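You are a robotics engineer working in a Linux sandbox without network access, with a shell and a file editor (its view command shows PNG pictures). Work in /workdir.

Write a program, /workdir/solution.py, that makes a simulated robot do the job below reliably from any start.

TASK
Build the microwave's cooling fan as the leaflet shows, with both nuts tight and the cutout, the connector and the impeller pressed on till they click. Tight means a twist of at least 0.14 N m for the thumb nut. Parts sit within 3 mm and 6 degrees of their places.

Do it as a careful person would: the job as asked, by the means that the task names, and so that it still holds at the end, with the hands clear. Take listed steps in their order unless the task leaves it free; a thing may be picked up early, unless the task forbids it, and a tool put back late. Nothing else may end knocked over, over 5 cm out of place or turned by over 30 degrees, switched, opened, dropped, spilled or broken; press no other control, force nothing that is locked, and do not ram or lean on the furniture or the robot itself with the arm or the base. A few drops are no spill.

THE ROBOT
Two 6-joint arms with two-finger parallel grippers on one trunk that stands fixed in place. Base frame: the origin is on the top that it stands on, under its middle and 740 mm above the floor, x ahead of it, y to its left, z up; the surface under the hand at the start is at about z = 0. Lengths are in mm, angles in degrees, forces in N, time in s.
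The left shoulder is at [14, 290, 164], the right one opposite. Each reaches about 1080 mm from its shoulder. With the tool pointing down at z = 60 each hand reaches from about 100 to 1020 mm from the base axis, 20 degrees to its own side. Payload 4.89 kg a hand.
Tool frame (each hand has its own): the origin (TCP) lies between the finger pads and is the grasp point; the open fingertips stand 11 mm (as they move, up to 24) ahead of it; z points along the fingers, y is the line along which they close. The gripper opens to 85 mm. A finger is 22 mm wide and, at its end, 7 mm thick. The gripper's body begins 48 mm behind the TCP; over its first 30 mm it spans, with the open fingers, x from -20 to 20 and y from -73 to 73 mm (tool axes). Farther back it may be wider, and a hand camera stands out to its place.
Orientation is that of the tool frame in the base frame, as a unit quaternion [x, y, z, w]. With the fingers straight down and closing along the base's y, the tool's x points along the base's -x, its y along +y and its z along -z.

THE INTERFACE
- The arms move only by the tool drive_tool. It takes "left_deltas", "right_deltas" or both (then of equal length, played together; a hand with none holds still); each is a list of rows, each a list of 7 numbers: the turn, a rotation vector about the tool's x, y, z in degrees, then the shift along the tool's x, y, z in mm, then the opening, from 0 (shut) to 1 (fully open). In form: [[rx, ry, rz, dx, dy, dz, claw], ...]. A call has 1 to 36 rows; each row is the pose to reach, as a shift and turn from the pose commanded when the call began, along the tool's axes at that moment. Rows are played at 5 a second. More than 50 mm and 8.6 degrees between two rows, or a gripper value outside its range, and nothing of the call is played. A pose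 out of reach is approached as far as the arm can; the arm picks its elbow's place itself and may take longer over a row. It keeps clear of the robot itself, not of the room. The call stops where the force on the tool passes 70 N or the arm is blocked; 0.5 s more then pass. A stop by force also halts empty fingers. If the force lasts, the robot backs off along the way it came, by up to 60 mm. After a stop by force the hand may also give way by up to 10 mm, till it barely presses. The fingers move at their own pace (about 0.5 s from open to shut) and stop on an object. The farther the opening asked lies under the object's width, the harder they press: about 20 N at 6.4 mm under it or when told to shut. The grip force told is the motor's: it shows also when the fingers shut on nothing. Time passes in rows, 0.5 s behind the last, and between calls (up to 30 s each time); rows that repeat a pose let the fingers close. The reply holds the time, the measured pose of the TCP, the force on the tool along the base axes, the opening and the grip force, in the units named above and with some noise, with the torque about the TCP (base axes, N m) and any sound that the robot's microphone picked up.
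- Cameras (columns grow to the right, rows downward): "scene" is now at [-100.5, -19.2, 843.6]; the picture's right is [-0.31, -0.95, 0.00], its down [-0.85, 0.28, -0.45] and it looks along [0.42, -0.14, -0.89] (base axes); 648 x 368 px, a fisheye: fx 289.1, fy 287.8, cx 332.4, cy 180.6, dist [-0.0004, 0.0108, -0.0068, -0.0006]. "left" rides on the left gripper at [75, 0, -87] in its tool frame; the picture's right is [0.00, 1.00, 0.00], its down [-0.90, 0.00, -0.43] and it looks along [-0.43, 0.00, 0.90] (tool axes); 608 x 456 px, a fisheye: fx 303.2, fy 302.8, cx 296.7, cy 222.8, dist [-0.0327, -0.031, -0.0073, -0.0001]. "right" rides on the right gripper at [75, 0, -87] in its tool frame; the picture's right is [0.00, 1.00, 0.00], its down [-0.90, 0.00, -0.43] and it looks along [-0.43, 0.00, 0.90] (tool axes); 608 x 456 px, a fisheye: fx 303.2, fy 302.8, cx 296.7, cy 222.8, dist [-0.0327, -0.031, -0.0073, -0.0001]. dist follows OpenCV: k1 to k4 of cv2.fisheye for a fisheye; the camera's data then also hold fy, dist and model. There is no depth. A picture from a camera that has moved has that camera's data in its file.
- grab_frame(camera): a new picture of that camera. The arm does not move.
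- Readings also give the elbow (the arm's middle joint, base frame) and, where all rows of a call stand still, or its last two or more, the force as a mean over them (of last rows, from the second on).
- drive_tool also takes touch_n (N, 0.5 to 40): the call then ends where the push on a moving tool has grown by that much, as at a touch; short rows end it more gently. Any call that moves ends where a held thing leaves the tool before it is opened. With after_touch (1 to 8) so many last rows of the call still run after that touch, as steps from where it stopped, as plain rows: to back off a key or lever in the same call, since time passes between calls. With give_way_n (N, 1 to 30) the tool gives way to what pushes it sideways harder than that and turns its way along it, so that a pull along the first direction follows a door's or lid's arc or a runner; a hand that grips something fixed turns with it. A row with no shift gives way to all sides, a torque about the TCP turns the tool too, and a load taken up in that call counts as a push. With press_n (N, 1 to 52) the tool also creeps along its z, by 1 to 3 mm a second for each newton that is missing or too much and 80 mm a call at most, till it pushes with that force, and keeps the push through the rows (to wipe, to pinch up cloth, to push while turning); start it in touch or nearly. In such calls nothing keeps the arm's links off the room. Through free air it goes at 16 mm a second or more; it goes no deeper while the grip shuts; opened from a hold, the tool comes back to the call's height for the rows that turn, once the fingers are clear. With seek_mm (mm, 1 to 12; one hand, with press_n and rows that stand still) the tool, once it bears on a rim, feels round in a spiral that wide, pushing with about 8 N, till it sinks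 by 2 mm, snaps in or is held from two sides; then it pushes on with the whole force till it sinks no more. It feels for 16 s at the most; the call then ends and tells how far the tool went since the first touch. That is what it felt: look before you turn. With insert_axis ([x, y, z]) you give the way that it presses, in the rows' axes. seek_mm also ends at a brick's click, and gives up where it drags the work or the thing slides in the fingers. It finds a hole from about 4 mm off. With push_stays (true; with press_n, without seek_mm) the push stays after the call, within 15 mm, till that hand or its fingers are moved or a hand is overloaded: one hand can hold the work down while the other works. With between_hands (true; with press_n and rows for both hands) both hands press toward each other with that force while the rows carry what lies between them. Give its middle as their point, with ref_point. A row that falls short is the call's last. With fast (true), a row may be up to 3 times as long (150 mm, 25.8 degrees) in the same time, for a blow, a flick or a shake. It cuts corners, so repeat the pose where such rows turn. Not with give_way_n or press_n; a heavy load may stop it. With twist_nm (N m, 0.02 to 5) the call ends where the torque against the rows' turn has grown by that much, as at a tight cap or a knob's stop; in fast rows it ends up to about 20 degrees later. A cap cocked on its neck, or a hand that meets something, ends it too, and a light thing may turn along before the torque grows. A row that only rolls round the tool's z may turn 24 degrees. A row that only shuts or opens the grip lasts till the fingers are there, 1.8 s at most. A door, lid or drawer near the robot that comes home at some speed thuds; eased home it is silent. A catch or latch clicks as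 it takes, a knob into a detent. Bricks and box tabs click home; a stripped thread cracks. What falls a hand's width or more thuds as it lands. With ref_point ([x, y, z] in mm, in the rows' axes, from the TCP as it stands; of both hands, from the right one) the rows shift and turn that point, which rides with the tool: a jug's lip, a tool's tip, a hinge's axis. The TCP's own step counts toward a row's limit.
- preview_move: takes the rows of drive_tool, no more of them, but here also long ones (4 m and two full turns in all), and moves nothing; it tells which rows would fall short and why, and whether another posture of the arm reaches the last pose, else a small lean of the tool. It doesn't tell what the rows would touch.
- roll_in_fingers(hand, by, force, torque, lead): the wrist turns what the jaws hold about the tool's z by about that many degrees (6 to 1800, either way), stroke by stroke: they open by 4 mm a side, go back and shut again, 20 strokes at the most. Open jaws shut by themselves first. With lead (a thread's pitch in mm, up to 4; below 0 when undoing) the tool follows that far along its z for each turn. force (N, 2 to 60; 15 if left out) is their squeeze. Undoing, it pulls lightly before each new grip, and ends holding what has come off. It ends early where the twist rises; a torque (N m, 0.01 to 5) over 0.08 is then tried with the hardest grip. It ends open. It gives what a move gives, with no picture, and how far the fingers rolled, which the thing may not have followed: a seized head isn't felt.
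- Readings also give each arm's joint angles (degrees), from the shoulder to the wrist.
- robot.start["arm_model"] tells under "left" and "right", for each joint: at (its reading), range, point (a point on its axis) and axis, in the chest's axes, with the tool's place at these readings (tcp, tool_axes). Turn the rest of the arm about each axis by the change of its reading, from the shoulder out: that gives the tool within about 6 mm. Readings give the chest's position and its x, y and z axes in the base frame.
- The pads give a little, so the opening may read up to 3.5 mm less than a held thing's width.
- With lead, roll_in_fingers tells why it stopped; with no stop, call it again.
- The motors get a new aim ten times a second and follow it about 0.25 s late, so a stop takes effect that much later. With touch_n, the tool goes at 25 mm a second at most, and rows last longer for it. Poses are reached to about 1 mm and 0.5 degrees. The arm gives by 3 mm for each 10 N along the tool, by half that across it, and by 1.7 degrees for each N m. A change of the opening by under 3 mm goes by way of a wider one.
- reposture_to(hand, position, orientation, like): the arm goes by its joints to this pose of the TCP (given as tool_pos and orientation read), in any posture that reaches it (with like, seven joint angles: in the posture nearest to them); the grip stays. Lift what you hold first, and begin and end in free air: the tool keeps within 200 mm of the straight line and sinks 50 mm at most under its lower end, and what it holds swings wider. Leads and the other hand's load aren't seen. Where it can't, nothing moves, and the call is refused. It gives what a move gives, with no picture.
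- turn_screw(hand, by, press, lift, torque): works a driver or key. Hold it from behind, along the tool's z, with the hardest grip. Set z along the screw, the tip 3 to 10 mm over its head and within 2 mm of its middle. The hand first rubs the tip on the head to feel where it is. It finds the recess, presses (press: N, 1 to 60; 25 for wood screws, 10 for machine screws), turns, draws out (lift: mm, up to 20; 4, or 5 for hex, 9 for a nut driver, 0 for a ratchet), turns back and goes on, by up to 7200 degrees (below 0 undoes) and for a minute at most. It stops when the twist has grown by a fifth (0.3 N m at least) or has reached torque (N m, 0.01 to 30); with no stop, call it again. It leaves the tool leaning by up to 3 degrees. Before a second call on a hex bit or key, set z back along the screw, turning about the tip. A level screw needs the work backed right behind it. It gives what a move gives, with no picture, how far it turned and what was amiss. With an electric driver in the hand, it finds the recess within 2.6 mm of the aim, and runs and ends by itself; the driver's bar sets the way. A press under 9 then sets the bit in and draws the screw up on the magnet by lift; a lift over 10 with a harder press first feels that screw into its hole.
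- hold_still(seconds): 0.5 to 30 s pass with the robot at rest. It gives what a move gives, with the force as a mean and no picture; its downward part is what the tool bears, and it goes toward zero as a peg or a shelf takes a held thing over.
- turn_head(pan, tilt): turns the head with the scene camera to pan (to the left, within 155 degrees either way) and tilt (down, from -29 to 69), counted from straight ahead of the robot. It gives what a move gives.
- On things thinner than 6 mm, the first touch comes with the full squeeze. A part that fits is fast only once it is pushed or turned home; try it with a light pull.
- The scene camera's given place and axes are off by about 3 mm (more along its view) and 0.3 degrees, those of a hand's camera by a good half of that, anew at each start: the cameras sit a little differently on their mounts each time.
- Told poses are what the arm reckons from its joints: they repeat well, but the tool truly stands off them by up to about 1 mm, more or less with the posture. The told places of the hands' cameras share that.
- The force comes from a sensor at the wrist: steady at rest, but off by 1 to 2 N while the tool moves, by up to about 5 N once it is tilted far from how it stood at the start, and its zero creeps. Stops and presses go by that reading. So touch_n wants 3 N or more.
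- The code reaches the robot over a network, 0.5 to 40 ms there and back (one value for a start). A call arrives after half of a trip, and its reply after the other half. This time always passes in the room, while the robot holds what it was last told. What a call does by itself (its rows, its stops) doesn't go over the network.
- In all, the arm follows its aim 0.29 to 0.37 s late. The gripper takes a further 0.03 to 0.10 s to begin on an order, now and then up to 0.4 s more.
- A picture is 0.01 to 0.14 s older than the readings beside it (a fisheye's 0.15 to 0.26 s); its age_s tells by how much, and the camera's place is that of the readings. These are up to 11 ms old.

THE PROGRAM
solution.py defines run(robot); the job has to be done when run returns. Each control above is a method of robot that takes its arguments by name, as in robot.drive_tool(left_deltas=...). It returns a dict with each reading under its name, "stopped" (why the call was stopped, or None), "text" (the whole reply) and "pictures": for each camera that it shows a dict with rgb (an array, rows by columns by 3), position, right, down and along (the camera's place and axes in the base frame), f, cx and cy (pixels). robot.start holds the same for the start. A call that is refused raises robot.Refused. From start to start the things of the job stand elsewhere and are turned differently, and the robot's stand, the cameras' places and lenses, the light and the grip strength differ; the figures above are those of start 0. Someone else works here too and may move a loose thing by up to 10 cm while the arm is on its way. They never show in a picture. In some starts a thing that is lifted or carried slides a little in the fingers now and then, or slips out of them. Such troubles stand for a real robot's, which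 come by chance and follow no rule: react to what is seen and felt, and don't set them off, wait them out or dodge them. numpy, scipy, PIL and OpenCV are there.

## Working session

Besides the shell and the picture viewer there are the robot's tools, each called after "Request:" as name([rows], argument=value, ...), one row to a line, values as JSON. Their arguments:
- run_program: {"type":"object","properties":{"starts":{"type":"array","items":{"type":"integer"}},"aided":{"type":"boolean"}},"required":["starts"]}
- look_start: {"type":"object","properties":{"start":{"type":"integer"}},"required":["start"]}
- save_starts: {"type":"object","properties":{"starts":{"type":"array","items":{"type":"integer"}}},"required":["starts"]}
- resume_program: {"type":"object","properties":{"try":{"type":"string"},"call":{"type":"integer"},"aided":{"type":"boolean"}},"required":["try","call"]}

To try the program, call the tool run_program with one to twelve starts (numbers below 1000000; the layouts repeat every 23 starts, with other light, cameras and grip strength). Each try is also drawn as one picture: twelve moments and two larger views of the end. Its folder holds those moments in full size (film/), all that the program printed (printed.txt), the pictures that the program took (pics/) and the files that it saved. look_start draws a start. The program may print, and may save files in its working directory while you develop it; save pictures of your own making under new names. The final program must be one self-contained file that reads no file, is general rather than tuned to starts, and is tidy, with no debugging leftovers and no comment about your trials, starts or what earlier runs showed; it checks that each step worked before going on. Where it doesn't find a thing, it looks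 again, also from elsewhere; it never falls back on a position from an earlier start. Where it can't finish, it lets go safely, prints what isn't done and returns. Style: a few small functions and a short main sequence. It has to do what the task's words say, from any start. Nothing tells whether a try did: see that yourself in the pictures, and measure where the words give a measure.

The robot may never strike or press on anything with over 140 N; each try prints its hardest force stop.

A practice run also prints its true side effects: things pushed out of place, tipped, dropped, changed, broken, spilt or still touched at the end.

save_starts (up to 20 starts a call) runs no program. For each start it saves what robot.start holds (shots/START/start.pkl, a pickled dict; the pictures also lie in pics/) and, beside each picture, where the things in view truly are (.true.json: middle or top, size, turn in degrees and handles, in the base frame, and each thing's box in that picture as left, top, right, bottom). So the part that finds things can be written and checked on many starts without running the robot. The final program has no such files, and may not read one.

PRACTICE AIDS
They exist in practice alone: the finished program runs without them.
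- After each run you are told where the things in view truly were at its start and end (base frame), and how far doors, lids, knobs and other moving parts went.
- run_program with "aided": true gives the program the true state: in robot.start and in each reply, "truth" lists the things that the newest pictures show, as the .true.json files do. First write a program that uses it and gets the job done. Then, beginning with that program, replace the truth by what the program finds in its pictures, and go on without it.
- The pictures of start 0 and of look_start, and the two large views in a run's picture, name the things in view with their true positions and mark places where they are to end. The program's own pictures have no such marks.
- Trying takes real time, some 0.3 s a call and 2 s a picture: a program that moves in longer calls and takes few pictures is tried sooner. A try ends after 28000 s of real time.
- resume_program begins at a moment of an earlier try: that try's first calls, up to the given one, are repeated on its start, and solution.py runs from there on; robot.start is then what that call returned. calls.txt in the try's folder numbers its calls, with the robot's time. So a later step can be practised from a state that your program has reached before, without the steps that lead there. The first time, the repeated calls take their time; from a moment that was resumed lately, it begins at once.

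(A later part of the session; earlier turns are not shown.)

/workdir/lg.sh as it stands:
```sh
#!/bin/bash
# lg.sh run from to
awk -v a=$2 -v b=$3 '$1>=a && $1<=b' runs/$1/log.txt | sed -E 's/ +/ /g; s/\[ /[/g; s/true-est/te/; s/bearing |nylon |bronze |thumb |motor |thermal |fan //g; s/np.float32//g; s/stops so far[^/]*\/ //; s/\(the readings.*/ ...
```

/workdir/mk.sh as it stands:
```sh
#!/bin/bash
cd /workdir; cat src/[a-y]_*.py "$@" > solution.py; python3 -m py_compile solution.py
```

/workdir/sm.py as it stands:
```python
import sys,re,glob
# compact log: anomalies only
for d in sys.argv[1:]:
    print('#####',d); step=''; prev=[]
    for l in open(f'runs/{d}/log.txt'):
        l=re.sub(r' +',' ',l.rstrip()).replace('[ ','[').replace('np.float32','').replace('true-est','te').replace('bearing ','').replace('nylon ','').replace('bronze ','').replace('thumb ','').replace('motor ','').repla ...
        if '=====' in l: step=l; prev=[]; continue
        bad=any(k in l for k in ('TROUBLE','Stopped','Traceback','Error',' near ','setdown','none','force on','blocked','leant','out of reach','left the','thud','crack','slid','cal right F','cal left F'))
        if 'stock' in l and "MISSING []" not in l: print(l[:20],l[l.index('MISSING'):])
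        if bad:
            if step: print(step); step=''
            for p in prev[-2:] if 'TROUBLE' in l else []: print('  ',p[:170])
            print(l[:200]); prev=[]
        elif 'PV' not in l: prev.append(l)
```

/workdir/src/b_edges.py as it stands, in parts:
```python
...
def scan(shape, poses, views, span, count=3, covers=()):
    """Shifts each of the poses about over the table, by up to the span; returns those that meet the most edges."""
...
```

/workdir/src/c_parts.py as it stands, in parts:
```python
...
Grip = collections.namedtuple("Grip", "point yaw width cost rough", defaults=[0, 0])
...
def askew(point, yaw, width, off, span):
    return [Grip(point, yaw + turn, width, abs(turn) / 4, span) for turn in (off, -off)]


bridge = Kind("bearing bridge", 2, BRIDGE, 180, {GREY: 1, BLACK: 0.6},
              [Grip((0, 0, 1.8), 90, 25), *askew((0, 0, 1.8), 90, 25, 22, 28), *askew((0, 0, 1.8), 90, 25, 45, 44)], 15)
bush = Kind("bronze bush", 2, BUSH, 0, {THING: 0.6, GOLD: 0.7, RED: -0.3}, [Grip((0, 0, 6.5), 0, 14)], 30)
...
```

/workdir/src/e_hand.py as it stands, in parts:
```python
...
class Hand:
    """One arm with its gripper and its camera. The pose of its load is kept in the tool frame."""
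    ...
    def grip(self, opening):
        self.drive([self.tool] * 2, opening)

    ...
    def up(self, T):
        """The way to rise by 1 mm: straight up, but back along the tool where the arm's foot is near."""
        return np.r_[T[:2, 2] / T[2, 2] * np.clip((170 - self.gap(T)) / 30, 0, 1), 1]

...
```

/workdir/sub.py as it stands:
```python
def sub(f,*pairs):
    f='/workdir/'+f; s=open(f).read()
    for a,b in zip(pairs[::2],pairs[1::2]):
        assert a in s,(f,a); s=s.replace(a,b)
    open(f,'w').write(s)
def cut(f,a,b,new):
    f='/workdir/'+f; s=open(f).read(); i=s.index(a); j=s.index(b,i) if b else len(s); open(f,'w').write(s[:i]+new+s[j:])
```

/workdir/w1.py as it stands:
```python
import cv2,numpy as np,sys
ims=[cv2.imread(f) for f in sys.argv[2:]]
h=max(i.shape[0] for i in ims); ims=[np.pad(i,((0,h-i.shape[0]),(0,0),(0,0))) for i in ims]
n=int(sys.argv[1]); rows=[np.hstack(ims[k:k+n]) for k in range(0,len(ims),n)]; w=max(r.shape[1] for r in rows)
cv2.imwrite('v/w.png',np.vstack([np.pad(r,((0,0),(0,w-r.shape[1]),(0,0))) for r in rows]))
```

```bash
cd /workdir && python3 - <<'EOF'
from sub import *
sub('src/c_parts.py','''              [Grip((0, 0, 1.8), 90, 25), *askew((0, 0, 1.8), 90, 25, 22, 28), *askew((0, 0, 1.8), 90, 25, 45, 44)], 15)''',
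'''              [Grip((0, 0, 1.8), 90, 25)]
              + [grip for off, span in ((22, 28), (45, 44), (66, 72)) for grip in askew((0, 0, 1.8), 90, 25, off, span)], 15)''')
EOF
./mk.sh dev.py dev2.py
```

```text
(no output)
```

Request:
run_program(starts=[23,25,26,31,33,11,12,13,14,15], aided=true)

```text
start 23: the program ran to its end; ended at 1005 s after 577 calls; force stops 0; side effects: none; picture: runs/027_start23/film.png
truly, at the start (base frame, mm): stator middle [335.0, 60.0, 26.0], turned -101.0 degrees; rotor middle [374.0, 297.0, 38.0], turned 46.0 degrees; bearing bridge middle [135.0, -17.0, 4.0], turned 115.0 degrees; bronze bush middle [250.0, 320.0, 6.0], turned -70.0 degrees; bearing bridge middle [170.0, 198.0, 4.0], turned 7.0 degrees; bronze bush middle [188.0, 252.0, 6.0], turned -122.0 degrees; nylon spacer middle [423.0, -122.0, 6.0], turned 108.0 degrees; nylon spacer middle [454.0, -164.0, 6.0], turned -110.0 degrees; nylon spacer middle [287.0, 343.0, 6.0], turned 120.0 degrees; nylon spacer middle [401.0, -3.0, 6.0], turned 42.0 degrees; fan shroud middle [281.0, -512.0, 52.0], turned 162.0 degrees; thumb nut middle [193.0, -261.0, 8.0], turned 102.0 degrees; thumb nut middle [303.0, -208.0, 8.0], turned -16.0 degrees; thermal cutout middle [408.0, -317.0, 9.0], turned -118.0 degrees; motor connector middle [408.0, -42.0, 9.0], turned -140.0 degrees; impeller middle [301.0, -343.0, 30.0], turned -107.0 degrees
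truly, at the end (base frame, mm): stator middle [312.0, -70.0, 50.0], turned -90.0 degrees; rotor middle [294.0, -70.0, 60.0], turned 48.0 degrees; bearing bridge middle [294.0, -70.0, 72.0], turned 90.0 degrees; bronze bush middle [294.0, -70.0, 77.0], turned -120.0 degrees; fan shroud middle [298.0, -64.0, 72.0], turned 150.0 degrees; thumb nut middle [295.0, -100.0, 83.0], turned 15.0 degrees; motor connector middle [336.0, -82.0, 73.0], turned -89.0 degrees; impeller middle [295.0, -72.0, 106.0], turned -72.0 degrees

start 25: the program ran to its end; ended at 1240 s after 678 calls; force stops 0; side effects: none; picture: runs/027_start25/film.png
truly, at the start (base frame, mm): stator middle [295.0, 414.0, 17.0], turned -34.0 degrees; rotor middle [356.0, 330.0, 38.0], turned 106.0 degrees; bearing bridge middle [115.0, 38.0, 4.0], turned 69.0 degrees; bronze bush middle [497.0, 459.0, 6.0], turned -67.0 degrees; bearing bridge middle [88.0, 302.0, 4.0], turned 165.0 degrees; bronze bush middle [269.0, 257.0, 6.0], turned -141.0 degrees; nylon spacer middle [465.0, 138.0, 6.0], turned 112.0 degrees; nylon spacer middle [156.0, -42.0, 6.0], turned 55.0 degrees; nylon spacer middle [235.0, 293.0, 6.0], turned 148.0 degrees; nylon spacer middle [297.0, 309.0, 6.0], turned -131.0 degrees; fan shroud middle [245.0, -224.0, 51.0], turned -114.0 degrees; thumb nut middle [254.0, -103.0, 8.0], turned -89.0 degrees; thumb nut middle [114.0, 145.0, 8.0], turned -114.0 degrees; thermal cutout middle [410.0, -174.0, 9.0], turned 120.0 degrees; motor connector middle [373.0, -124.0, 9.0], turned 106.0 degrees; impeller middle [423.0, 70.0, 20.0], turned 31.0 degrees
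truly, at the end (base frame, mm): stator middle [313.0, 80.0, 50.0], turned -90.0 degrees; bearing bridge middle [295.0, 80.0, 72.0], turned -90.0 degrees; fan shroud middle [298.0, 75.0, 72.0], turned 30.0 degrees; thumb nut middle [295.0, 50.0, 83.0], turned -135.0 degrees; thumb nut middle [295.0, 110.0, 83.0], turned -168.0 degrees; thermal cutout middle [336.0, 92.0, 73.0], turned 90.0 degrees; impeller middle [296.0, 80.0, 107.0], turned 0.0 degrees

start 26: the program ran to its end; ended at 922 s after 530 calls; force stops 0; side effects: none; picture: runs/027_start26/film.png
truly, at the start (base frame, mm): stator middle [306.0, 209.0, 19.0], turned 137.0 degrees; rotor middle [419.0, 119.0, 48.0], turned 169.0 degrees; bearing bridge middle [113.0, 284.0, 4.0], turned 85.0 degrees; bearing bridge middle [182.0, 244.0, 4.0], turned 127.0 degrees; bronze bush middle [534.0, 268.0, 6.0], turned -70.0 degrees; nylon spacer middle [406.0, -20.0, 6.0], turned 9.0 degrees; nylon spacer middle [207.0, 63.0, 6.0], turned -19.0 degrees; nylon spacer middle [406.0, 237.0, 6.0], turned -143.0 degrees; fan shroud middle [190.0, -587.0, 52.0], turned 83.0 degrees; thumb nut middle [77.0, -312.0, 8.0], turned 37.0 degrees; thumb nut middle [273.0, -269.0, 8.0], turned 63.0 degrees; motor connector middle [415.0, -162.0, 9.0], turned -102.0 degrees; impeller middle [441.0, -449.0, 20.0], turned 10.0 degrees; leaflet middle [609.0, -116.0, 133.0], turned -90.0 degrees; motor rest middle [392.0, 102.0, 13.0], turned -88.0 degrees; motor lead middle [416.0, -216.0, 7.0]
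truly, at the end (base frame, mm): stator middle [312.0, -120.0, 50.0], turned -89.0 degrees; rotor middle [295.0, -120.0, 60.0], turned 169.0 degrees; bearing bridge middle [295.0, -120.0, 72.0], turned 90.0 degrees; bronze bush middle [295.0, -120.0, 77.0], turned -63.0 degrees; nylon spacer middle [295.0, -90.0, 62.0], turned 9.0 degrees; nylon spacer middle [294.0, -150.0, 62.0], turned -144.0 degrees; fan shroud middle [298.0, -126.0, 72.0], turned 30.0 degrees; thumb nut middle [295.0, -150.0, 83.0], turned -137.0 degrees; thumb nut middle [295.0, -90.0, 83.0], turned 12.0 degrees; thermal cutout middle [336.0, -109.0, 73.0], turned -90.0 degrees; impeller middle [297.0, -120.0, 106.0], turned 0.0 degrees

start 31: the program ran to its end; ended at 951 s after 555 calls; force stops 0; side effects: none; picture: runs/027_start31/film.png
truly, at the start (base frame, mm): stator middle [169.0, 151.0, 17.0], turned -4.0 degrees; rotor middle [333.0, 260.0, 48.0], turned -120.0 degrees; bearing bridge middle [166.0, 64.0, 4.0], turned -2.0 degrees; bronze bush middle [266.0, 368.0, 6.0], turned 21.0 degrees; bearing bridge middle [104.0, 198.0, 4.0], turned 103.0 degrees; nylon spacer middle [177.0, -59.0, 6.0], turned -142.0 degrees; nylon spacer middle [244.0, 213.0, 6.0], turned -12.0 degrees; nylon spacer middle [274.0, 199.0, 6.0], turned 174.0 degrees; nylon spacer middle [504.0, 80.0, 6.0], turned 156.0 degrees; fan shroud middle [230.0, -515.0, 52.0], turned 43.0 degrees; thermal cutout middle [410.0, -406.0, 9.0], turned -27.0 degrees; motor connector middle [351.0, -248.0, 9.0], turned -131.0 degrees; impeller middle [421.0, -26.0, 20.0], turned 95.0 degrees; leaflet middle [640.0, -51.0, 133.0], turned -89.0 degrees; motor lead middle [409.0, -221.0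, 5.0]; motor rest middle [375.0, 196.0, 13.0], turned -97.0 degrees
truly, at the end (base frame, mm): stator middle [313.0, -70.0, 50.0], turned -90.0 degrees; rotor middle [294.0, -70.0, 60.0], turned -122.0 degrees; bearing bridge middle [295.0, -70.0, 24.0], turned 90.0 degrees; bronze bush middle [294.0, -70.0, 77.0], turned 86.0 degrees; bearing bridge middle [295.0, -70.0, 72.0], turned 90.0 degrees; nylon spacer middle [295.0, -40.0, 34.0], turned -96.0 degrees; nylon spacer middle [295.0, -40.0, 62.0], turned -13.0 degrees; fan shroud middle [230.0, -515.0, 52.0], turned 43.0 degrees; thumb nut middle [85.0, -320.0, 8.0], turned 95.0 degrees; thumb nut middle [295.0, -40.0, 83.0], turned 18.0 degrees; thermal cutout middle [410.0, -406.0, 9.0], turned -27.0 degrees; motor connector middle [351.0, -248.0, 9.0], turned -131.0 degrees; impeller middle [421.0, -26.0, 20.0], turned 95.0 degrees
Stopped: the fingers did not get hold of a thumb nut. Not done: the right thumb nut, the connector, the cutout, the impeller, the shroud.

start 33: the program ran to its end; ended at 1104 s after 643 calls; force stops 0; side effects: none; picture: runs/027_start33/film.png
truly, at the start (base frame, mm): stator middle [347.0, 118.0, 28.0], turned 136.0 degrees; rotor middle [233.0, 354.0, 15.0], turned 58.0 degrees; bearing bridge middle [146.0, 15.0, 4.0], turned -69.0 degrees; bronze bush middle [244.0, 100.0, 6.0], turned -71.0 degrees; bearing bridge middle [476.0, 81.0, 4.0], turned -169.0 degrees; bronze bush middle [212.0, 147.0, 6.0], turned 137.0 degrees; nylon spacer middle [402.0, 13.0, 6.0], turned -61.0 degrees; nylon spacer middle [148.0, 87.0, 6.0], turned 130.0 degrees; nylon spacer middle [499.0, 169.0, 6.0], turned 148.0 degrees; nylon spacer middle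 [440.0, 379.0, 6.0], turned 79.0 degrees; fan shroud middle [280.0, -482.0, 52.0], turned 54.0 degrees; thumb nut middle [250.0, -186.0, 8.0], turned 72.0 degrees; thermal cutout middle [437.0, -63.0, 9.0], turned -18.0 degrees; motor connector middle [446.0, -11.0, 9.0], turned -78.0 degrees; impeller middle [441.0, -260.0, 20.0], turned -110.0 degrees; leaflet middle [639.0, 26.0, 133.0], turned -90.0 degrees
truly, at the end (base frame, mm): stator middle [312.0, -20.0, 50.0], turned -90.0 degrees; rotor middle [294.0, -21.0, 60.0], turned 9.0 degrees; bearing bridge middle [294.0, -20.0, 24.0], turned -90.0 degrees; bronze bush middle [294.0, -20.0, 77.0], turned -61.0 degrees; bearing bridge middle [295.0, -20.0, 72.0], turned 90.0 degrees; fan shroud middle [298.0, -15.0, 72.0], turned 150.0 degrees; thumb nut middle [295.0, -50.0, 83.0], turned 156.0 degrees; thumb nut middle [295.0, 10.0, 83.0], turned 27.0 degrees; thermal cutout middle [336.0, -9.0, 73.0], turned 91.0 degrees; motor connector middle [336.0, -32.0, 73.0], turned -89.0 degrees; impeller middle [295.0, -22.0, 106.0], turned -72.0 degrees

start 11: the program crashed; ended at 1501 s after 821 calls; force stops 0; side effects: fan plug is still touched; fan lead is still touched; picture: runs/027_start11/film.png
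truly, at the start (base frame, mm): stator middle [176.0, -31.0, 25.0], turned 109.0 degrees; rotor middle [241.0, 242.0, 38.0], turned -94.0 degrees; bearing bridge middle [42.0, 211.0, 4.0], turned 40.0 degrees; bronze bush middle [222.0, 319.0, 6.0], turned -159.0 degrees; bearing bridge middle [133.0, 24.0, 4.0], turned -97.0 degrees; nylon spacer middle [307.0, 14.0, 6.0], turned -8.0 degrees; nylon spacer middle [409.0, -86.0, 6.0], turned 127.0 degrees; nylon spacer middle [259.0, 95.0, 6.0], turned 23.0 degrees; fan shroud middle [195.0, -549.0, 52.0], turned 35.0 degrees; motor connector middle [282.0, -248.0, 9.0], turned 93.0 degrees; impeller middle [391.0, -99.0, 21.0], turned 158.0 degrees; leaflet middle [638.0, -173.0, 133.0], turned -98.0 degrees; motor rest middle [388.0, 115.0, 13.0], turned -90.0 degrees; motor lead middle [323.0, -258.0, 4.0]; peg stand middle [325.0, -395.0, 11.0], turned -90.0 degrees
truly, at the end (base frame, mm): stator middle [312.0, -120.0, 50.0], turned -89.0 degrees; rotor middle [295.0, -120.0, 60.0], turned -61.0 degrees; bearing bridge middle [295.0, -120.0, 24.0], turned -90.0 degrees; bronze bush middle [295.0, -120.0, 82.0], turned -121.0 degrees; bearing bridge middle [295.0, -120.0, 72.0], turned 90.0 degrees; nylon spacer middle [295.0, -90.0, 34.0], turned 129.0 degrees; fan shroud middle [195.0, -549.0, 52.0], turned 35.0 degrees; thumb nut middle [295.0, -90.0, 83.0], turned 173.0 degrees; thumb nut middle [295.0, -150.0, 83.0], turned 159.0 degrees; motor connector middle [335.0, -134.0, 90.0], turned 90.0 degrees; impeller middle [429.0, 317.0, 20.0], turned 173.0 degrees; motor lead middle [345.0, -186.0, 73.0]; motor rest middle [388.0, 115.0, 13.0], turned -90.0 degrees; peg stand middle [325.0, -395.0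, 11.0], turned -90.0 degrees; leaflet middle [638.0, -173.0, 133.0], turned -98.0 degrees
Traceback (most recent call last):
  File "solution.py", line 1443, in run
    try: _run(_R[0])
         ~~~~^^^^^^^
  File "solution.py", line 1313, in run
    assemble(bench, steps[0])
    ~~~~~~~~^^^^^^^^^^^^^^^^^
  File "solution.py", line 1442, in <lambda>
    globals()['assemble']=lambda bench,step:_a(bench,step) if STEPS.index(step)<END else None
                                            ~~^^^^^^^^^^^^
  File "solution.py", line 1375, in g
    r=f(*a,**k)
  File "solution.py", line 1291, in assemble
    if attempt(bench, step, round_):
       ~~~~~~~^^^^^^^^^^^^^^^^^^^^^
  File "solution.py", line 1261, in attempt
    insert(bench, hand, step, seat)
    ~~~~~~^^^^^^^^^^^^^^^^^^^^^^^^^
  File "solution.py", line 1153, in insert
    goal = sight(bench, hand) @ seat
           ~~~~~^^^^^^^^^^^^^
  File "solution.py", line 1375, in g
    r=f(*a,**k)
  File "solution.py", line 1140, in sight
    view, load = hand.look(), hand.load
                 ~~~~~~~~~^^
  File "solution.py", line 1375, in g
    r=f(*a,**k)
  File "solution.py", line 739, in look
    return View(self.robot.grab_frame(camera=self.name)["pictures"][self.name], self.mount, self.tool, self.opening)
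                ~~~~~~~~~~~~~~~~~~~~~^^^^^^^^^^^^^^^^^^
  File "solution.py", line 1354, in f
    if s.t>1500: raise RuntimeError('too long')
                 ^^^^^^^^^^^^^^^^^^^^^^^^^^^^^^
RuntimeError: too long

start 12: the program crashed; ended at 1502 s after 769 calls; force stops 0; side effects: none; picture: runs/027_start12/film.png
truly, at the start (base frame, mm): stator middle [333.0, 222.0, 17.0], turned -40.0 degrees; rotor middle [288.0, 84.0, 38.0], turned -143.0 degrees; bearing bridge middle [77.0, -166.0, 4.0], turned -148.0 degrees; bronze bush middle [182.0, 156.0, 6.0], turned 95.0 degrees; bearing bridge middle [138.0, 45.0, 4.0], turned -170.0 degrees; bronze bush middle [237.0, -101.0, 6.0], turned -39.0 degrees; nylon spacer middle [412.0, -244.0, 6.0], turned 70.0 degrees; nylon spacer middle [191.0, -332.0, 6.0], turned 59.0 degrees; nylon spacer middle [432.0, -159.0, 6.0], turned 162.0 degrees; fan shroud middle [130.0, -670.0, 52.0], turned 80.0 degrees; thumb nut middle [155.0, -226.0, 8.0], turned 18.0 degrees; thumb nut middle [409.0, -286.0, 8.0], turned -47.0 degrees; thermal cutout middle [192.0, -427.0, 9.0], turned -69.0 degrees; motor connector middle [373.0, -424.0, 9.0], turned -34.0 degrees; impeller middle [372.0, -516.0, 20.0], turned -145.0 degrees; leaflet middle [585.0, -112.0, 133.0], turned -94.0 degrees
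truly, at the end (base frame, mm): stator middle [312.0, -220.0, 50.0], turned -90.0 degrees; bearing bridge middle [295.0, -220.0, 72.0], turned -90.0 degrees; bearing bridge middle [295.0, -220.0, 24.0], turned -90.0 degrees; nylon spacer middle [295.0, -250.0, 62.0], turned -34.0 degrees; nylon spacer middle [294.0, -250.0, 34.0], turned 161.0 degrees; fan shroud middle [149.0, -679.0, 52.0], turned 79.0 degrees; impeller middle [293.0, -221.0, 106.0], turned -144.0 degrees; peg stand middle [325.0, -495.0, 11.0], turned -90.0 degrees; motor lead middle [399.0, -281.0, 42.0]
Traceback (most recent call last):
  File "solution.py", line 1443, in run
    try: _run(_R[0])
         ~~~~^^^^^^^
  File "solution.py", line 1313, in run
    assemble(bench, steps[0])
    ~~~~~~~~^^^^^^^^^^^^^^^^^
  File "solution.py", line 1442, in <lambda>
    globals()['assemble']=lambda bench,step:_a(bench,step) if STEPS.index(step)<END else None
                                            ~~^^^^^^^^^^^^
  File "solution.py", line 1375, in g
    r=f(*a,**k)
  File "solution.py", line 1291, in assemble
    if attempt(bench, step, round_):
       ~~~~~~~^^^^^^^^^^^^^^^^^^^^^
  File "solution.py", line 1255, in attempt
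    return search(bench, step.kind, round_)
  File "solution.py", line 1118, in search
    bench.take_stock(bench.survey())
                     ~~~~~~~~~~~~^^
  File "solution.py", line 1375, in g
    r=f(*a,**k)
  File "solution.py", line 931, in survey
    return [self.views_from(hand, [pose((x, y * hand.side, z), yaw * hand.side) @ DOWN for x, y, z, yaw in places])
            ~~~~~~~~~~~~~~~^^^^^^^^^^^^^^^^^^^^^^^^^^^^^^^^^^^^^^^^^^^^^^^^^^^^^^^^^^^^^^^^^^^^^^^^^^^^^^^^^^^^^^^^
  File "solution.py", line 926, in views_from
    return [hand.look_from(T, relief) for T in poses]
            ~~~~~~~~~~~~~~^^^^^^^^^^^
  File "solution.py", line 805, in look_from
    return self.look()
           ~~~~~~~~~^^
  File "solution.py", line 1375, in g
    r=f(*a,**k)
  File "solution.py", line 738, in look
    self.note(self.robot.hold_still(seconds=0.5))
              ~~~~~~~~~~~~~~~~~~~~~^^^^^^^^^^^^^
  File "solution.py", line 1354, in f
    if s.t>1500: raise RuntimeError('too long')
                 ^^^^^^^^^^^^^^^^^^^^^^^^^^^^^^
RuntimeError: too long

start 13: the program crashed; ended at 1503 s after 793 calls; force stops 0; side effects: none; picture: runs/027_start13/film.png
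truly, at the start (base frame, mm): stator middle [247.0, 131.0, 17.0], turned -65.0 degrees; rotor middle [289.0, -81.0, 38.0], turned 126.0 degrees; bearing bridge middle [423.0, -144.0, 4.0], turned 84.0 degrees; bronze bush middle [231.0, -103.0, 6.0], turned -147.0 degrees; bearing bridge middle [237.0, 277.0, 4.0], turned -142.0 degrees; bronze bush middle [311.0, 253.0, 6.0], turned -82.0 degrees; nylon spacer middle [170.0, -274.0, 6.0], turned -25.0 degrees; nylon spacer middle [471.0, -99.0, 6.0], turned -126.0 degrees; nylon spacer middle [87.0, -210.0, 6.0], turned -79.0 degrees; nylon spacer middle [88.0, 204.0, 6.0], turned -58.0 degrees; fan shroud middle [340.0, -701.0, 52.0], turned 31.0 degrees; thumb nut middle [145.0, -222.0, 8.0], turned 40.0 degrees; thumb nut middle [292.0, -356.0, 8.0], turned -107.0 degrees; thermal cutout middle [175.0, -323.0, 9.0], turned 18.0 degrees; motor connector middle [384.0, -372.0, 9.0], turned 177.0 degrees; impeller middle [427.0, -481.0, 20.0], turned -97.0 degrees
truly, at the end (base frame, mm): stator middle [313.0, -220.0, 50.0], turned -89.0 degrees; rotor middle [295.0, -221.0, 60.0], turned 125.0 degrees; bearing bridge middle [295.0, -220.0, 24.0], turned 90.0 degrees; bearing bridge middle [295.0, -220.0, 72.0], turned -90.0 degrees; bronze bush middle [295.0, -220.0, 77.0], turned -77.0 degrees; nylon spacer middle [295.0, -190.0, 62.0], turned -10.0 degrees; nylon spacer middle [295.0, -191.0, 34.0], turned -128.0 degrees; fan shroud middle [340.0, -701.0, 52.0], turned 31.0 degrees; thumb nut middle [295.0, -190.0, 83.0], turned 174.0 degrees; thermal cutout middle [336.0, -208.0, 73.0], turned -90.0 degrees; motor connector middle [336.0, -231.0, 73.0], turned -90.0 degrees; impeller middle [296.0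, -222.0, 106.0], turned -72.0 degrees; motor rest middle [388.0, 15.0, 13.0], turned -90.0 degrees
Traceback (most recent call last):
  File "solution.py", line 1443, in run
    try: _run(_R[0])
         ~~~~^^^^^^^
  File "solution.py", line 1313, in run
    assemble(bench, steps[0])
    ~~~~~~~~^^^^^^^^^^^^^^^^^
  File "solution.py", line 1442, in <lambda>
    globals()['assemble']=lambda bench,step:_a(bench,step) if STEPS.index(step)<END else None
                                            ~~^^^^^^^^^^^^
  File "solution.py", line 1375, in g
    r=f(*a,**k)
  File "solution.py", line 1291, in assemble
    if attempt(bench, step, round_):
       ~~~~~~~^^^^^^^^^^^^^^^^^^^^^
  File "solution.py", line 1255, in attempt
    return search(bench, step.kind, round_)
  File "solution.py", line 1118, in search
    bench.take_stock(bench.survey())
                     ~~~~~~~~~~~~^^
  File "solution.py", line 1375, in g
    r=f(*a,**k)
  File "solution.py", line 931, in survey
    return [self.views_from(hand, [pose((x, y * hand.side, z), yaw * hand.side) @ DOWN for x, y, z, yaw in places])
            ~~~~~~~~~~~~~~~^^^^^^^^^^^^^^^^^^^^^^^^^^^^^^^^^^^^^^^^^^^^^^^^^^^^^^^^^^^^^^^^^^^^^^^^^^^^^^^^^^^^^^^^
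  File "solution.py", line 926, in views_from
    return [hand.look_from(T, relief) for T in poses]
            ~~~~~~~~~~~~~~^^^^^^^^^^^
  File "solution.py", line 805, in look_from
    return self.look()
           ~~~~~~~~~^^
  File "solution.py", line 1375, in g
    r=f(*a,**k)
  File "solution.py", line 738, in look
    self.note(self.robot.hold_still(seconds=0.5))
              ~~~~~~~~~~~~~~~~~~~~~^^^^^^^^^^^^^
  File "solution.py", line 1354, in f
    if s.t>1500: raise RuntimeError('too long')
                 ^^^^^^^^^^^^^^^^^^^^^^^^^^^^^^
RuntimeError: too long

start 14: the program ran to its end; ended at 953 s after 530 calls; force stops 0; side effects: none; picture: runs/027_start14/film.png
truly, at the start (base frame, mm): stator middle [506.0, 421.0, 17.0], turned 179.0 degrees; rotor middle [234.0, 443.0, 38.0], turned 110.0 degrees; bearing bridge middle [92.0, 83.0, 4.0], turned 11.0 degrees; bronze bush middle [301.0, 569.0, 6.0], turned -152.0 degrees; bearing bridge middle [105.0, 253.0, 4.0], turned 152.0 degrees; bronze bush middle [251.0, 537.0, 6.0], turned -173.0 degrees; nylon spacer middle [455.0, 33.0, 6.0], turned 168.0 degrees; nylon spacer middle [317.0, 213.0, 6.0], turned 142.0 degrees; nylon spacer middle [283.0, 489.0, 6.0], turned 176.0 degrees; fan shroud middle [243.0, -426.0, 52.0], turned -111.0 degrees; thumb nut middle [404.0, 172.0, 8.0], turned -157.0 degrees; thumb nut middle [251.0, -159.0, 8.0], turned -133.0 degrees; thermal cutout middle [411.0, -189.0, 9.0], turned -113.0 degrees; motor connector middle [454.0, 132.0, 9.0], turned -106.0 degrees; impeller middle [172.0, -44.0, 20.0], turned -46.0 degrees; leaflet middle [599.0, -43.0, 133.0], turned -85.0 degrees
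truly, at the end (base frame, mm): stator middle [312.0, 80.0, 50.0], turned -90.0 degrees; rotor middle [295.0, 81.0, 60.0], turned 150.0 degrees; bearing bridge middle [295.0, 80.0, 72.0], turned 90.0 degrees; fan shroud middle [298.0, 86.0, 72.0], turned 150.0 degrees; thumb nut middle [295.0, 110.0, 83.0], turned 139.0 degrees; thermal cutout middle [336.0, 91.0, 73.0], turned -89.0 degrees; impeller middle [297.0, 81.0, 106.0], turned 0.0 degrees

start 15: the program ran to its end; ended at 1022 s after 588 calls; force stops 0; side effects: none; picture: runs/027_start15/film.png
truly, at the start (base frame, mm): stator middle [194.0, -98.0, 18.0], turned 23.0 degrees; rotor middle [275.0, 118.0, 38.0], turned 157.0 degrees; bearing bridge middle [429.0, -187.0, 4.0], turned 159.0 degrees; bronze bush middle [289.0, 30.0, 6.0], turned 136.0 degrees; bearing bridge middle [197.0, 229.0, 4.0], turned -43.0 degrees; bronze bush middle [151.0, 164.0, 6.0], turned -48.0 degrees; nylon spacer middle [502.0, -51.0, 6.0], turned -42.0 degrees; nylon spacer middle [127.0, 21.0, 6.0], turned -164.0 degrees; nylon spacer middle [269.0, -39.0, 6.0], turned 172.0 degrees; nylon spacer middle [74.0, 67.0, 6.0], turned -115.0 degrees; fan shroud middle [161.0, -673.0, 52.0], turned -25.0 degrees; thumb nut middle [187.0, -39.0, 8.0], turned 72.0 degrees; thumb nut middle [234.0, -386.0, 8.0], turned -32.0 degrees; thermal cutout middle [411.0, -285.0, 9.0], turned -78.0 degrees; motor connector middle [463.0, -136.0, 9.0], turned 165.0 degrees; impeller middle [429.0, -596.0, 20.0], turned -160.0 degrees
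truly, at the end (base frame, mm): stator middle [312.0, -220.0, 50.0], turned -90.0 degrees; rotor middle [294.0, -220.0, 60.0], turned 157.0 degrees; bearing bridge middle [295.0, -220.0, 24.0], turned 90.0 degrees; bearing bridge middle [295.0, -220.0, 72.0], turned 90.0 degrees; bronze bush middle [295.0, -220.0, 77.0], turned -48.0 degrees; nylon spacer middle [295.0, -190.0, 34.0], turned -164.0 degrees; nylon spacer middle [295.0, -190.0, 62.0], turned -174.0 degrees; fan shroud middle [298.0, -226.0, 72.0], turned 30.0 degrees; thumb nut middle [295.0, -190.0, 83.0], turned 25.0 degrees; thumb nut middle [295.0, -250.0, 83.0], turned -100.0 degrees; thermal cutout middle [336.0, -209.0, 73.0], turned -90.0 degrees; motor connector middle [336.0, -232.0, 73.0], turned -90.0 degrees; impeller middle [293.0, -221.0, 106.0], turned -145.0 degrees
```

```bash
cd /workdir && python3 sm.py 027_start23 027_start25 027_start26 027_start33 027_start14 027_start15 | grep -v -e 'plan 0s none' | cut -c1-175
```

```text
##### 027_start23
 81 173 ===== the lower bush
 81 173 plan 1s none
 99 203 setdown bush [260. 160. 0.] y-30 t0.0
 170 304 ===== the stator
 188 338 setdown stator [195.6 85.9 4. ] y30 t10.0
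 327 548 ===== the left nut
    336 565 seen [303.2 -208.6 -0. ] y-0 t0.0 d [0.6 0. -0. ] sh 0.79 0.83 te [-0.2 0.6 0.5] tilt 0
    339 569 shut 20.4 [302.7 -208.8 32.8] y60 t0.3
 340 570 TROUBLE a nut has slipped from the fingers
 341 571 > stopped in row 1 (right hand): the held thing left the tool
 350 582 near [303. -209. 22.] [('nut', '[303.3 -209.3 -0. ] y0 t0.0', np.float64(1.55), 'te [-0.3 1.3 0.5] tilt 0')] TRUTH [('nut', [193.0, -261.0, 8.0], 0), ('nut', [303.0, 
 398 706 ===== the right nut
 412 725 > stopped in row 8 (right hand): the held thing left the tool
 412 725 TROUBLE a nut has slipped from the fingers
 422 739 near [345. -235. 45.] [('nut', '[211.6 -257.7 -0. ] y0 t0.0', np.float64(1.62), 'te [-0.6 1.7 0.5] tilt 0')] TRUTH [('nut', [211.0, -256.0, 8.0], 0), ('nut', [295.0, 
 439 760 setdown nut [440. -240. 0.] y-15 t0.0
##### 027_start25
 150 248 ===== the stator
 167 279 setdown stator [468.2 -300. 4. ] y180 t10.0
 257 414 ===== the upper bridge
 274 442 setdown bridge [420. -280. 0.] y60 t0.0
 490 858 ===== the shroud
    501 876 seen [286.9 -253.7 43.1] y138 t77.4 d [0. 0.7 -0.5] sh 0.66 0.72 te [-4.3 -2.5 -9.1] tilt 78 dyaw -42
    504 882 shut 4.1 [238.5 -132.1 78.5] y-42 t63.0
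 506 885 TROUBLE the fingers did not get hold of a shroud
    517 904 seen [284.3 -255. 43.3] y135 t77.5 d [-2.6 -1.3 0.2] sh 0.70 0.77 te [-5.3 -1.9 -9.2] tilt 78 dyaw -42
    520 910 shut 4.1 [241.5 -130.4 78.3] y-45 t63.1
 522 912 TROUBLE the fingers did not get hold of a shroud
 533 936 > left hand out of reach, approached as far as the arm can: row 4 (row 4: joint 6 at its end (1 is at the shoulder); short by 6.0 mm and 1.0 degrees)
 534 938 TROUBLE the fingers did not get hold of a shroud
 582 1044 > the left forearm leant on something, up to 11 N
 583 1045 > the left forearm leant on something, up to 11 N
 584 1046 > the left forearm leant on something, up to 9 N
 585 1048 > the left forearm leant on something, up to 6 N
 585 1048 TROUBLE the fingers did not get hold of a shroud
 597 1071 > the left forearm leant on something, up to 27 N
 598 1073 > the left forearm leant on something, up to 27 N
 599 1074 > the left forearm leant on something, up to 25 N
 600 1076 > the left forearm leant on something, up to 23 N
 600 1076 TROUBLE the fingers did not get hold of a shroud
 611 1099 > the left forearm leant on something, up to 51 N / hardest press of base, trunk or arm so far: 51 N
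 612 1100 > the left forearm leant on something, up to 50 N / hardest press of base, trunk or arm so far: 51 N
 613 1101 > the left forearm leant on something, up to 45 N / heard: pop / hardest press of base, trunk or arm so far: 51 N
 614 1105 > the left forearm leant on something, up to 16 N / hardest press of base, trunk or arm so far: 51 N
    615 1106 > hardest press of base, trunk or arm so far: 51 N
 616 1106 TROUBLE a shroud has slid in the fingers
 621 1115 setdown shroud [460. -340. 0.] y120 t0.0
##### 027_start26
 248 430 ===== the upper bridge
 265 454 setdown bridge [380. 340. 0.] y-90 t0.0
 358 638 ===== the right nut
 375 663 setdown nut [400. -300. 0.] y-45 t0.0
 445 807 ===== the cutout
 462 830 setdown cutout [400. -300. 0.] y-30 t0.0
##### 027_start33
 180 313 ===== the rotor
    188 322 seen [202.4 372.2 14.5] y-31 t87.7 d [1. -0.4 -1.1] sh 0.59 0.60 te [-1.9 1.3 -1. ] tilt 90
    191 327 shut 4.8 [254.4 341.5 29.1] y-31 t42.4
 193 330 TROUBLE the fingers did not get hold of a rotor
    200 337 seen [194.7 376.9 15.7] y-31 t88.6 d [-7.6 4.7 1.2] sh 0.57 0.58 te [-2.4 1.5 -1.6] tilt 90
    203 342 shut 4.8 [246.2 346.3 30.1] y-31 t43.6
 205 345 TROUBLE the fingers did not get hold of a rotor
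    212 352 seen [187.9 381.5 14.2] y-31 t86.9 d [-6.8 4.6 -1.5] sh 0.58 0.59 te [-2.4 2. -1.2] tilt 90
    215 357 shut 4.8 [239.7 350.7 30.2] y-31 t41.8
 217 360 TROUBLE the fingers did not get hold of a rotor
    259 444 seen [178.7 388.5 15.1] y-32 t89.0 d [1.1 -0.1 -1.3] sh 0.59 0.61 te [-2. 1.4 -0.8] tilt 90
    262 449 shut 4.8 [231. 356.9 28.8] y-32 t43.8
 264 452 TROUBLE the fingers did not get hold of a rotor
    271 459 seen [171.7 393.1 15.4] y-31 t88.8 d [-7. 4.6 0.4] sh 0.60 0.62 te [-2.2 1.7 -1.3] tilt 90
    274 464 shut 4.8 [224. 361.4 28.6] y-31 t44.1
 276 467 TROUBLE the fingers did not get hold of a rotor
    283 476 seen [165.4 397.6 14.5] y-33 t87.6 d [-6.3 4.5 -1. ] sh 0.67 0.66 te [-1.1 2.3 -1. ] tilt 90
    286 481 shut 4.8 [215.2 365.2 29.8] y146 t42.8
 288 484 TROUBLE the fingers did not get hold of a rotor
 488 846 ===== the right nut
 505 868 setdown nut [340. -200. 0.] y15 t0.0
##### 027_start14
 183 324 ===== the rotor
    184 324 plan 0s rotor 22.7 left w 5 18 [238.4 446.8 72.5] y30 t30.0 | [299.8 83.6 94.5] y30 t30.0
    191 334 seen [233.1 443.8 0. ] y-0 t0.0 d [0. 0. 0.] sh 0.77 0.53 te [0.9 -0.8 -0. ] tilt 0
 191 334 TROUBLE a rotor is not where it was
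 201 348 near [233. 444. 38.] [('rotor', '[232.9 443.1 0. ] y-0 t0.0', np.float64(1.48), 'te [1.1 -0.1 -0. ] tilt 0')] TRUTH [('rotor', [234.0, 443.0, 38.0], 0)]
 279 480 ===== the upper bridge
 297 503 setdown bridge [260. 300. 0.] y-60 t0.0
##### 027_start15
 57 101 stock 102s i MISSING ['shroud']
 243 386 ===== the upper bridge
 261 415 setdown bridge [320. 220. 0.] y-90 t0.0
 284 453 ===== the upper bush
 302 482 setdown bush [220. 60. 0.] y-45 t0.0
 373 640 ===== the right nut
 390 664 setdown nut [460. -360. 0.] y-15 t0.0
 441 791 ===== the connector
    442 791 plan 0s connector 16.4 right w 13 26 [70. -637.1 33.3] y-158 t15.0 | [339.1 -231.1 97.3] y0 t15.0
    448 802 seen [72.7 -636. 0. ] y-158 t0.0 d [0. 0. 0.] sh 0.05 0.05
 448 802 TROUBLE a connector is not where it was
 458 816 near [70. -637. 9.] [('shroud', '[163.9 -667.8 -1. ] y65 t0.2', (1.48), 'te [-0.5 0.2 1. ] tilt 0 dyaw -0')] TRUTH [('shroud', [161.0, -673.0, 52.0], 0)]
```

```bash
cd /workdir && python3 sm.py 027_start31 | grep -v -e 'plan 0s none' | cut -c1-175 | head -16; python3 sm.py 027_start11 | grep -v -e 'plan 0s none' | cut -c1-175 | head -50
```

```text
##### 027_start31
 333 585 ===== the right nut
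 339 585 TROUBLE a nut cannot be reached
 349 599 near [85. -321. 7.] [('nut', '[84.7 -322.3 -0. ] y0 t0.0', np.float64(1.5), 'te [0.3 2.3 0.5] tilt 0')] TRUTH [('nut', [85.0, -320.0, 8.0], 0)]
 355 599 TROUBLE a nut cannot be reached
 364 614 near [85. -322. 7.] [('nut', '[84.6 -322.1 -0. ] y-0 t0.0', np.float64(1.51), 'te [0.4 2.1 0.5] tilt 0')] TRUTH [('nut', [85.0, -320.0, 8.0], 0)]
 370 614 TROUBLE a nut cannot be reached
 415 708 > right hand out of reach, approached as far as the arm can: row 8 (row 8: the arm would meet the robot's body; short by 6.0 mm and 0.0 degrees)
 416 709 TROUBLE the fingers did not get hold of a nut
 422 709 TROUBLE a nut cannot be reached
 432 723 near [85. -320. 7.] [('nut', '[84.7 -322.4 -0. ] y-0 t0.0', np.float64(1.48), 'te [0.3 2.4 0.5] tilt 0')] TRUTH [('nut', [85.0, -320.0, 8.0], 0)]
 442 737 > right hand out of reach, approached as far as the arm can: row 8 (row 8: the arm would meet the robot's body; short by 5.0 mm and 0.0 degrees)
 443 738 TROUBLE the fingers did not get hold of a nut
 486 836 > right hand out of reach, approached as far as the arm can: row 8 (row 8: the arm would meet the robot's body; short by 6.0 mm and 0.0 degrees)
 487 836 TROUBLE the fingers did not get hold of a nut
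 493 836 TROUBLE a nut cannot be reached
##### 027_start11
 58 101 ===== the lower bridge
 72 151 > stopped in row 18 (left hand): the held thing left the tool
 72 151 TROUBLE a impeller has slipped from the fingers
 82 164 near [423. 327. 57.] [('impeller', '[432. 316.4 -0.4] y101 t0.6', (1.59), 'te [-2.5 -0.7 0.4] tilt 0 dyaw 18')] TRUTH [('impeller', [429.0, 317.0, 20.0], 0)]
    91 181 seen [132.9 23.8 0. ] y-7 t0.0 d [-0.3 0. -0. ] sh 0.66 0.64 te [0.1 0.2 -0. ] tilt 0 dyaw 0
    94 187 shut 24.8 [133. 23.2 26.2] y83 t0.1
 95 188 TROUBLE a bridge has slipped from the fingers
 96 189 > stopped in row 3 (right hand): the held thing left the tool
 96 189 TROUBLE the right arm did not get through
 142 289 > stopped in row 7 (right hand): the held thing left the tool
 142 289 TROUBLE a bridge has slipped from the fingers
 152 301 near [246. -58. 94.] [('bridge', '[163.9 38.2 -0. ] y75 t0.0', np.float64(1.37), 'te [0.1 0.8 0. ] tilt 180 dyaw 0')] TRUTH [('bridge', [164.0, 39.0, 4.0], 180)]
 177 366 ===== the lower bush
    185 377 seen [222.9 318.1 0. ] y-0 t0.0 d [0.5 -0.3 -0. ] sh 0.88 0.87 te [-0.9 0.9 0.2] tilt 0
    188 381 shut 0.0 [226.1 315. 36.3] y-45 t14.9
 190 384 TROUBLE the fingers did not get hold of a bush
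 206 404 setdown bush [220. 160. 0.] y-30 t0.0
 463 861 ===== the right nut
 480 883 setdown nut [400. -320. 0.] y-15 t0.0
 528 998 ===== the connector
    536 1006 seen [282.2 -248.7 0. ] y-177 t0.0 d [0.4 0.5 0. ] sh 0.70 0.74 te [-0.2 0.7 0.4] tilt 0 dyaw 0
    539 1010 shut 13.0 [281.8 -248.8 31.9] y3 t0.3
 543 1018 TROUBLE a connector has slid in the fingers
 548 1027 setdown connector [442.2 -158.7 0. ] y-150 t0.0
    569 1054 press 22 [0.4 0.1 -0.3] [-2.7, -0.6, 22.5] None
    570 1056 press 26 [0.5 -0.3 -0.4] [-2.9, -1.3, 24.0] None
 570 1056 TROUBLE the connector has not clicked
 576 1066 setdown connector [442.2 -158.7 0. ] y-150 t0.0
    585 1074 plan 0s connector 4.9 right w 13 26 [443.5 -157.2 31.3] y39 t0.0 | [335.9 -132.3 95.3] y-0 t0.0
    591 1082 seen [443.5 -157.2 0. ] y39 t0.0 d [0. 0. 0.] sh 0.46 0.35 te [-0.5 1.2 1.4] tilt 84 dyaw -179
 591 1082 TROUBLE a connector is not where it was
    626 1134 plan 0s connector 5.0 right w 13 26 [443.6 -157.4 31.3] y45 t0.0 | [335.9 -132.3 95.3] y-0 t0.0
    633 1174 seen [443.6 -157.4 0. ] y45 t0.0 d [0. 0. 0.] sh 0.45 0.30 te [-0.6 1.4 1.4] tilt 84 dyaw 175
 633 1174 TROUBLE a connector is not where it was
 643 1186 near [445. -156. 9.] [('connector', '[442.9 -157.2 0. ] y-142 t0.0', np.float64(1.3), 'te [0.1 1.2 1.4] tilt 84 dyaw 2')] TRUTH [('connector', [443.0, -156.0, 10.0],
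    644 1186 plan 0s connector 7.3 right w 13 26 [442.9 -157.2 31.3] y38 t0.0 | [335.9 -132.3 95.3] y180 t0.0
    651 1200 seen [442.9 -157.2 0. ] y-142 t0.0 d [0. 0. 0.] sh 0.49 0.38 te [0.1 1.2 1.4] tilt 84 dyaw 2
 651 1200 TROUBLE a connector is not where it was
 661 1213 near [441. -159. 9.] [('connector', '[443.2 -157. -0. ] y36 t0.0', np.float64(1.31), 'te [-0.2 1. 1.4] tilt 84 dyaw -176')] TRUTH [('connector', [443.0, -156.0, 10.0
    662 1213 plan 0s connector 4.8 right w 13 26 [443.2 -157. 31.3] y36 t0.0 | [335.9 -132.3 95.3] y-0 t0.0
    669 1227 seen [443.2 -157. -0. ] y36 t0.0 d [0. 0. 0.] sh 0.49 0.32 te [-0.2 1. 1.4] tilt 85 dyaw -176
 669 1227 TROUBLE a connector is not where it was
    722 1330 press 22 [0.3 -0.1 -1. ] [-2.5, -0.9, 18.2] None
    723 1331 press 26 [0.1 0.2 -0.5] [-3.2, -4.2, 26.9] None
 723 1331 TROUBLE the connector has not clicked
 728 1336 setdown connector [437.8 -81.3 0. ] y30 t0.0
    729 1336 plan 0s connector 5.4 right w 13 26 [437.8 -81.3 31.3] y30 t0.0 | [335.9 -132.3 95.3] y-0 t0.0
    736 1345 seen [437.8 -81.3 0. ] y30 t0.0 d [0. 0. 0.] sh 0.12 0.08 te [-12.8 -10.7 0.4] tilt 90 dyaw 171
 736 1345 TROUBLE a connector is not where it was
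```

```bash
cd /workdir
grep -n ' nut' runs/027_start31/pv.txt | sed -n '2,9p;17,21p' | cut -c1-150; ./lg.sh 027_start31 405 418 160; ./lg.sh 027_start11 177 192 200;  ./lg.sh 027_start11 90 176 220 | grep -v PV
```

```text
12:0 r nut [  88. -310.   33.] [ 47. 252. 204.  28.  -0.  45.  -0.] ort: row 18 (row 17: the arm would meet the robot's body; short by 17.0 mm and 0.0
13:0 r nut [  88. -310.   33.] [  47.  252.  204. -152.    0.  -45.   -0.] ort: row 15 (row 14: the arm would meet the robot's body; short by 17.0 mm 
14:0 r nut [  85. -309.   33.] [ 57. 250. 204.  33.  -0.  45.  -0.] ort: row 20 (row 20: the arm would meet the robot's body; short by 75.0 mm and 0.0
15:0 r nut [  91. -311.   33.] [ 37. 249. 204.  23.  -0.  45.  -0.] ort: row 12 (row 11: the arm would meet the robot's body; short by 25.0 mm and 0.0
16:0 r nut [  85. -309.   33.] [  57.  250.  204. -147.    0.  -45.   -0.] ort: row 15 (row 15: the arm would meet the robot's body; short by 75.0 mm 
17:0 r nut [  91. -311.   33.] [  37.  249.  204. -157.    0.  -45.   -0.] ort: row 15 (row 14: the arm would meet the robot's body; short by 25.0 mm 
18:0 r nut [  88. -311.   33.] [ 47. 251. 204.  28.   0.  45.   0.] ort: row 12 (row 12: the arm would meet the robot's body; short by 3.0 mm and 0.0 
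19:0 r nut [  88. -311.   33.] [  47.  251.  204. -152.   -0.  -45.    0.] ort: row 16 (row 16: the arm would meet the robot's body; short by 3.0 mm a
27:0 r nut [  91. -312.   33.] [ 37. 248. 204.  23.   0.  45.   0.] ort: row 12 (row 11: the arm would meet the robot's body; short by 15.0 mm and 0.0
28:0 r nut [  85. -310.   33.] [  57.  249.  204. -147.   -0.  -45.    0.] ort: row 17 (row 16: the arm would meet the robot's body; short by 10.0 mm 
29:0 r nut [  91. -312.   33.] [  37.  248.  204. -157.   -0.  -45.    0.] ort: row 15 (row 14: the arm would meet the robot's body; short by 15.0 mm 
30:1 r nut [  89. -310.   33.] [ 47. 251. 204.  28.   0.  45.   0.] 
31:0 r nut [  88. -308.   33.] [  48.  253.  204. -153.   -0.  -45.    0.] ort: row 13 (row 12: the arm would meet the robot's body; short by 15.0 mm 
 405 665 stock 55s impeller(422,-28,-0,t0|1.59) shroud(226,-512,-1,t0|1.12) nut(86,-322,-0,t0|1.49) cutout(410,-407,0,t0|1.43) connector(353,-252,-0,t0|1.37) MI
 405 665 plan 0s none
 406 665 plan 0s nut 28.5 right w 20 33 [88.7 -310.3 33.3] y75 t45.0 | [420. -287.9 33.3] y90 t45.0
 413 704 seen [85.3 -320.2 -0. ] y-0 t0.0 d [-0.3 1.8 -0. ] sh 0.73 0.80 te [-0.3 0.2 0.5] tilt 0
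 415 708 > right hand out of reach, approached as far as the arm can: row 8 (row 8: the arm would meet the robot's body; short by 6.0 mm and 0.0 degrees)
 416 709 TROUBLE the fingers did not get hold of a nut
 416 709 plan 0s none
 177 366 confirm True 0.53 [-0. 0.7] te [0.1 0.7 -0. ] tilt 0 dyaw 0
 177 366 ===== the lower bush
 177 366 plan 0s none
 178 366 plan 0s bush 13.7 left w 14 27 [224.5 316.4 32.8] y-45 t15.0 | [222.1 157.9 32.8] y-45 t15.0
 185 377 seen [222.9 318.1 0. ] y-0 t0.0 d [0.5 -0.3 -0. ] sh 0.88 0.87 te [-0.9 0.9 0.2] tilt 0
 188 381 shut 0.0 [226.1 315. 36.3] y-45 t14.9
 190 384 TROUBLE the fingers did not get hold of a bush
 190 384 plan 0s none
 191 384 plan 0s bush 18.3 left w 14 27 [136.2 295.2 33.1] y-60 t30.0 | [223. 154.7 33.1] y-60 t30.0
 91 181 seen [132.9 23.8 0. ] y-7 t0.0 d [-0.3 0. -0. ] sh 0.66 0.64 te [0.1 0.2 -0. ] tilt 0 dyaw 0
 94 187 shut 24.8 [133. 23.2 26.2] y83 t0.1
 95 188 TROUBLE a bridge has slipped from the fingers
 96 189 > stopped in row 3 (right hand): the held thing left the tool
 96 189 TROUBLE the right arm did not get through
 129 240 stock 44s impeller(432,316,-0,t1|1.58) stator(164,-36,16,t8|1.49) shroud(191,-545,-0,t0|1.20) bridge(134,26,-0,t0|1.40) bridge(42,211,-0,t0|1.40) rotor(241,241,0,t0|1.46) bush(222,318,0,t0|1.63) nut(144,-183,-0,
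 130 240 plan 0s bridge 12.9 right w 25 38 [133.5 25.9 25.6] y81 t0.0 | [294.9 -120.7 45.6] y90 t0.0
 137 280 seen [133.2 25.8 -0. ] y171 t0.0 d [-0.4 -0.1 -0. ] sh 0.63 0.69 te [-0.2 0.2 0. ] tilt 0 dyaw 1
 140 286 shut 24.8 [133.3 25.9 26. ] y82 t0.5
 142 289 > stopped in row 7 (right hand): the held thing left the tool
 142 289 TROUBLE a bridge has slipped from the fingers
 152 301 near [246. -58. 94.] [('bridge', '[163.9 38.2 -0. ] y75 t0.0', np.float64(1.37), 'te [0.1 0.8 0. ] tilt 180 dyaw 0')] TRUTH [('bridge', [164.0, 39.0, 4.0], 180)]
 154 321 plan 0s bridge 31.0 left w 25 38 [39.5 209.3 27.7] y39 t15.0 | [294.9 -117.9 47.7] y-90 t15.0
 161 334 seen [41.4 210.8 -0. ] y-50 t0.0 d [-0.3 -0.3 -0. ] sh 0.61 0.68 te [0.6 0.2 0. ] tilt 0 dyaw 0
 164 340 shut 24.8 [39.3 209.1 27.6] y40 t15.1
 168 346 sight d [0.3 0.5 -0. ] [-0.1 0.1 -4.2] sh 0.61 base [0.3 0.3] te [-0.4 -0.2 -0.7] tilt 1 dyaw 1
 171 351 lower [-0.1 -0.3 41.5]
 172 352 press 7 [-0.1 0. -4.4] [1.9, 1.5, 0.8] None
 173 363 > the left went: [-0.6, 0.9, -1.0] / stopped in row 3 (left hand): sank
 173 363 press 7 [-0.3 0.6 -37.4] [2.9, 1.6, 1.0] None
```

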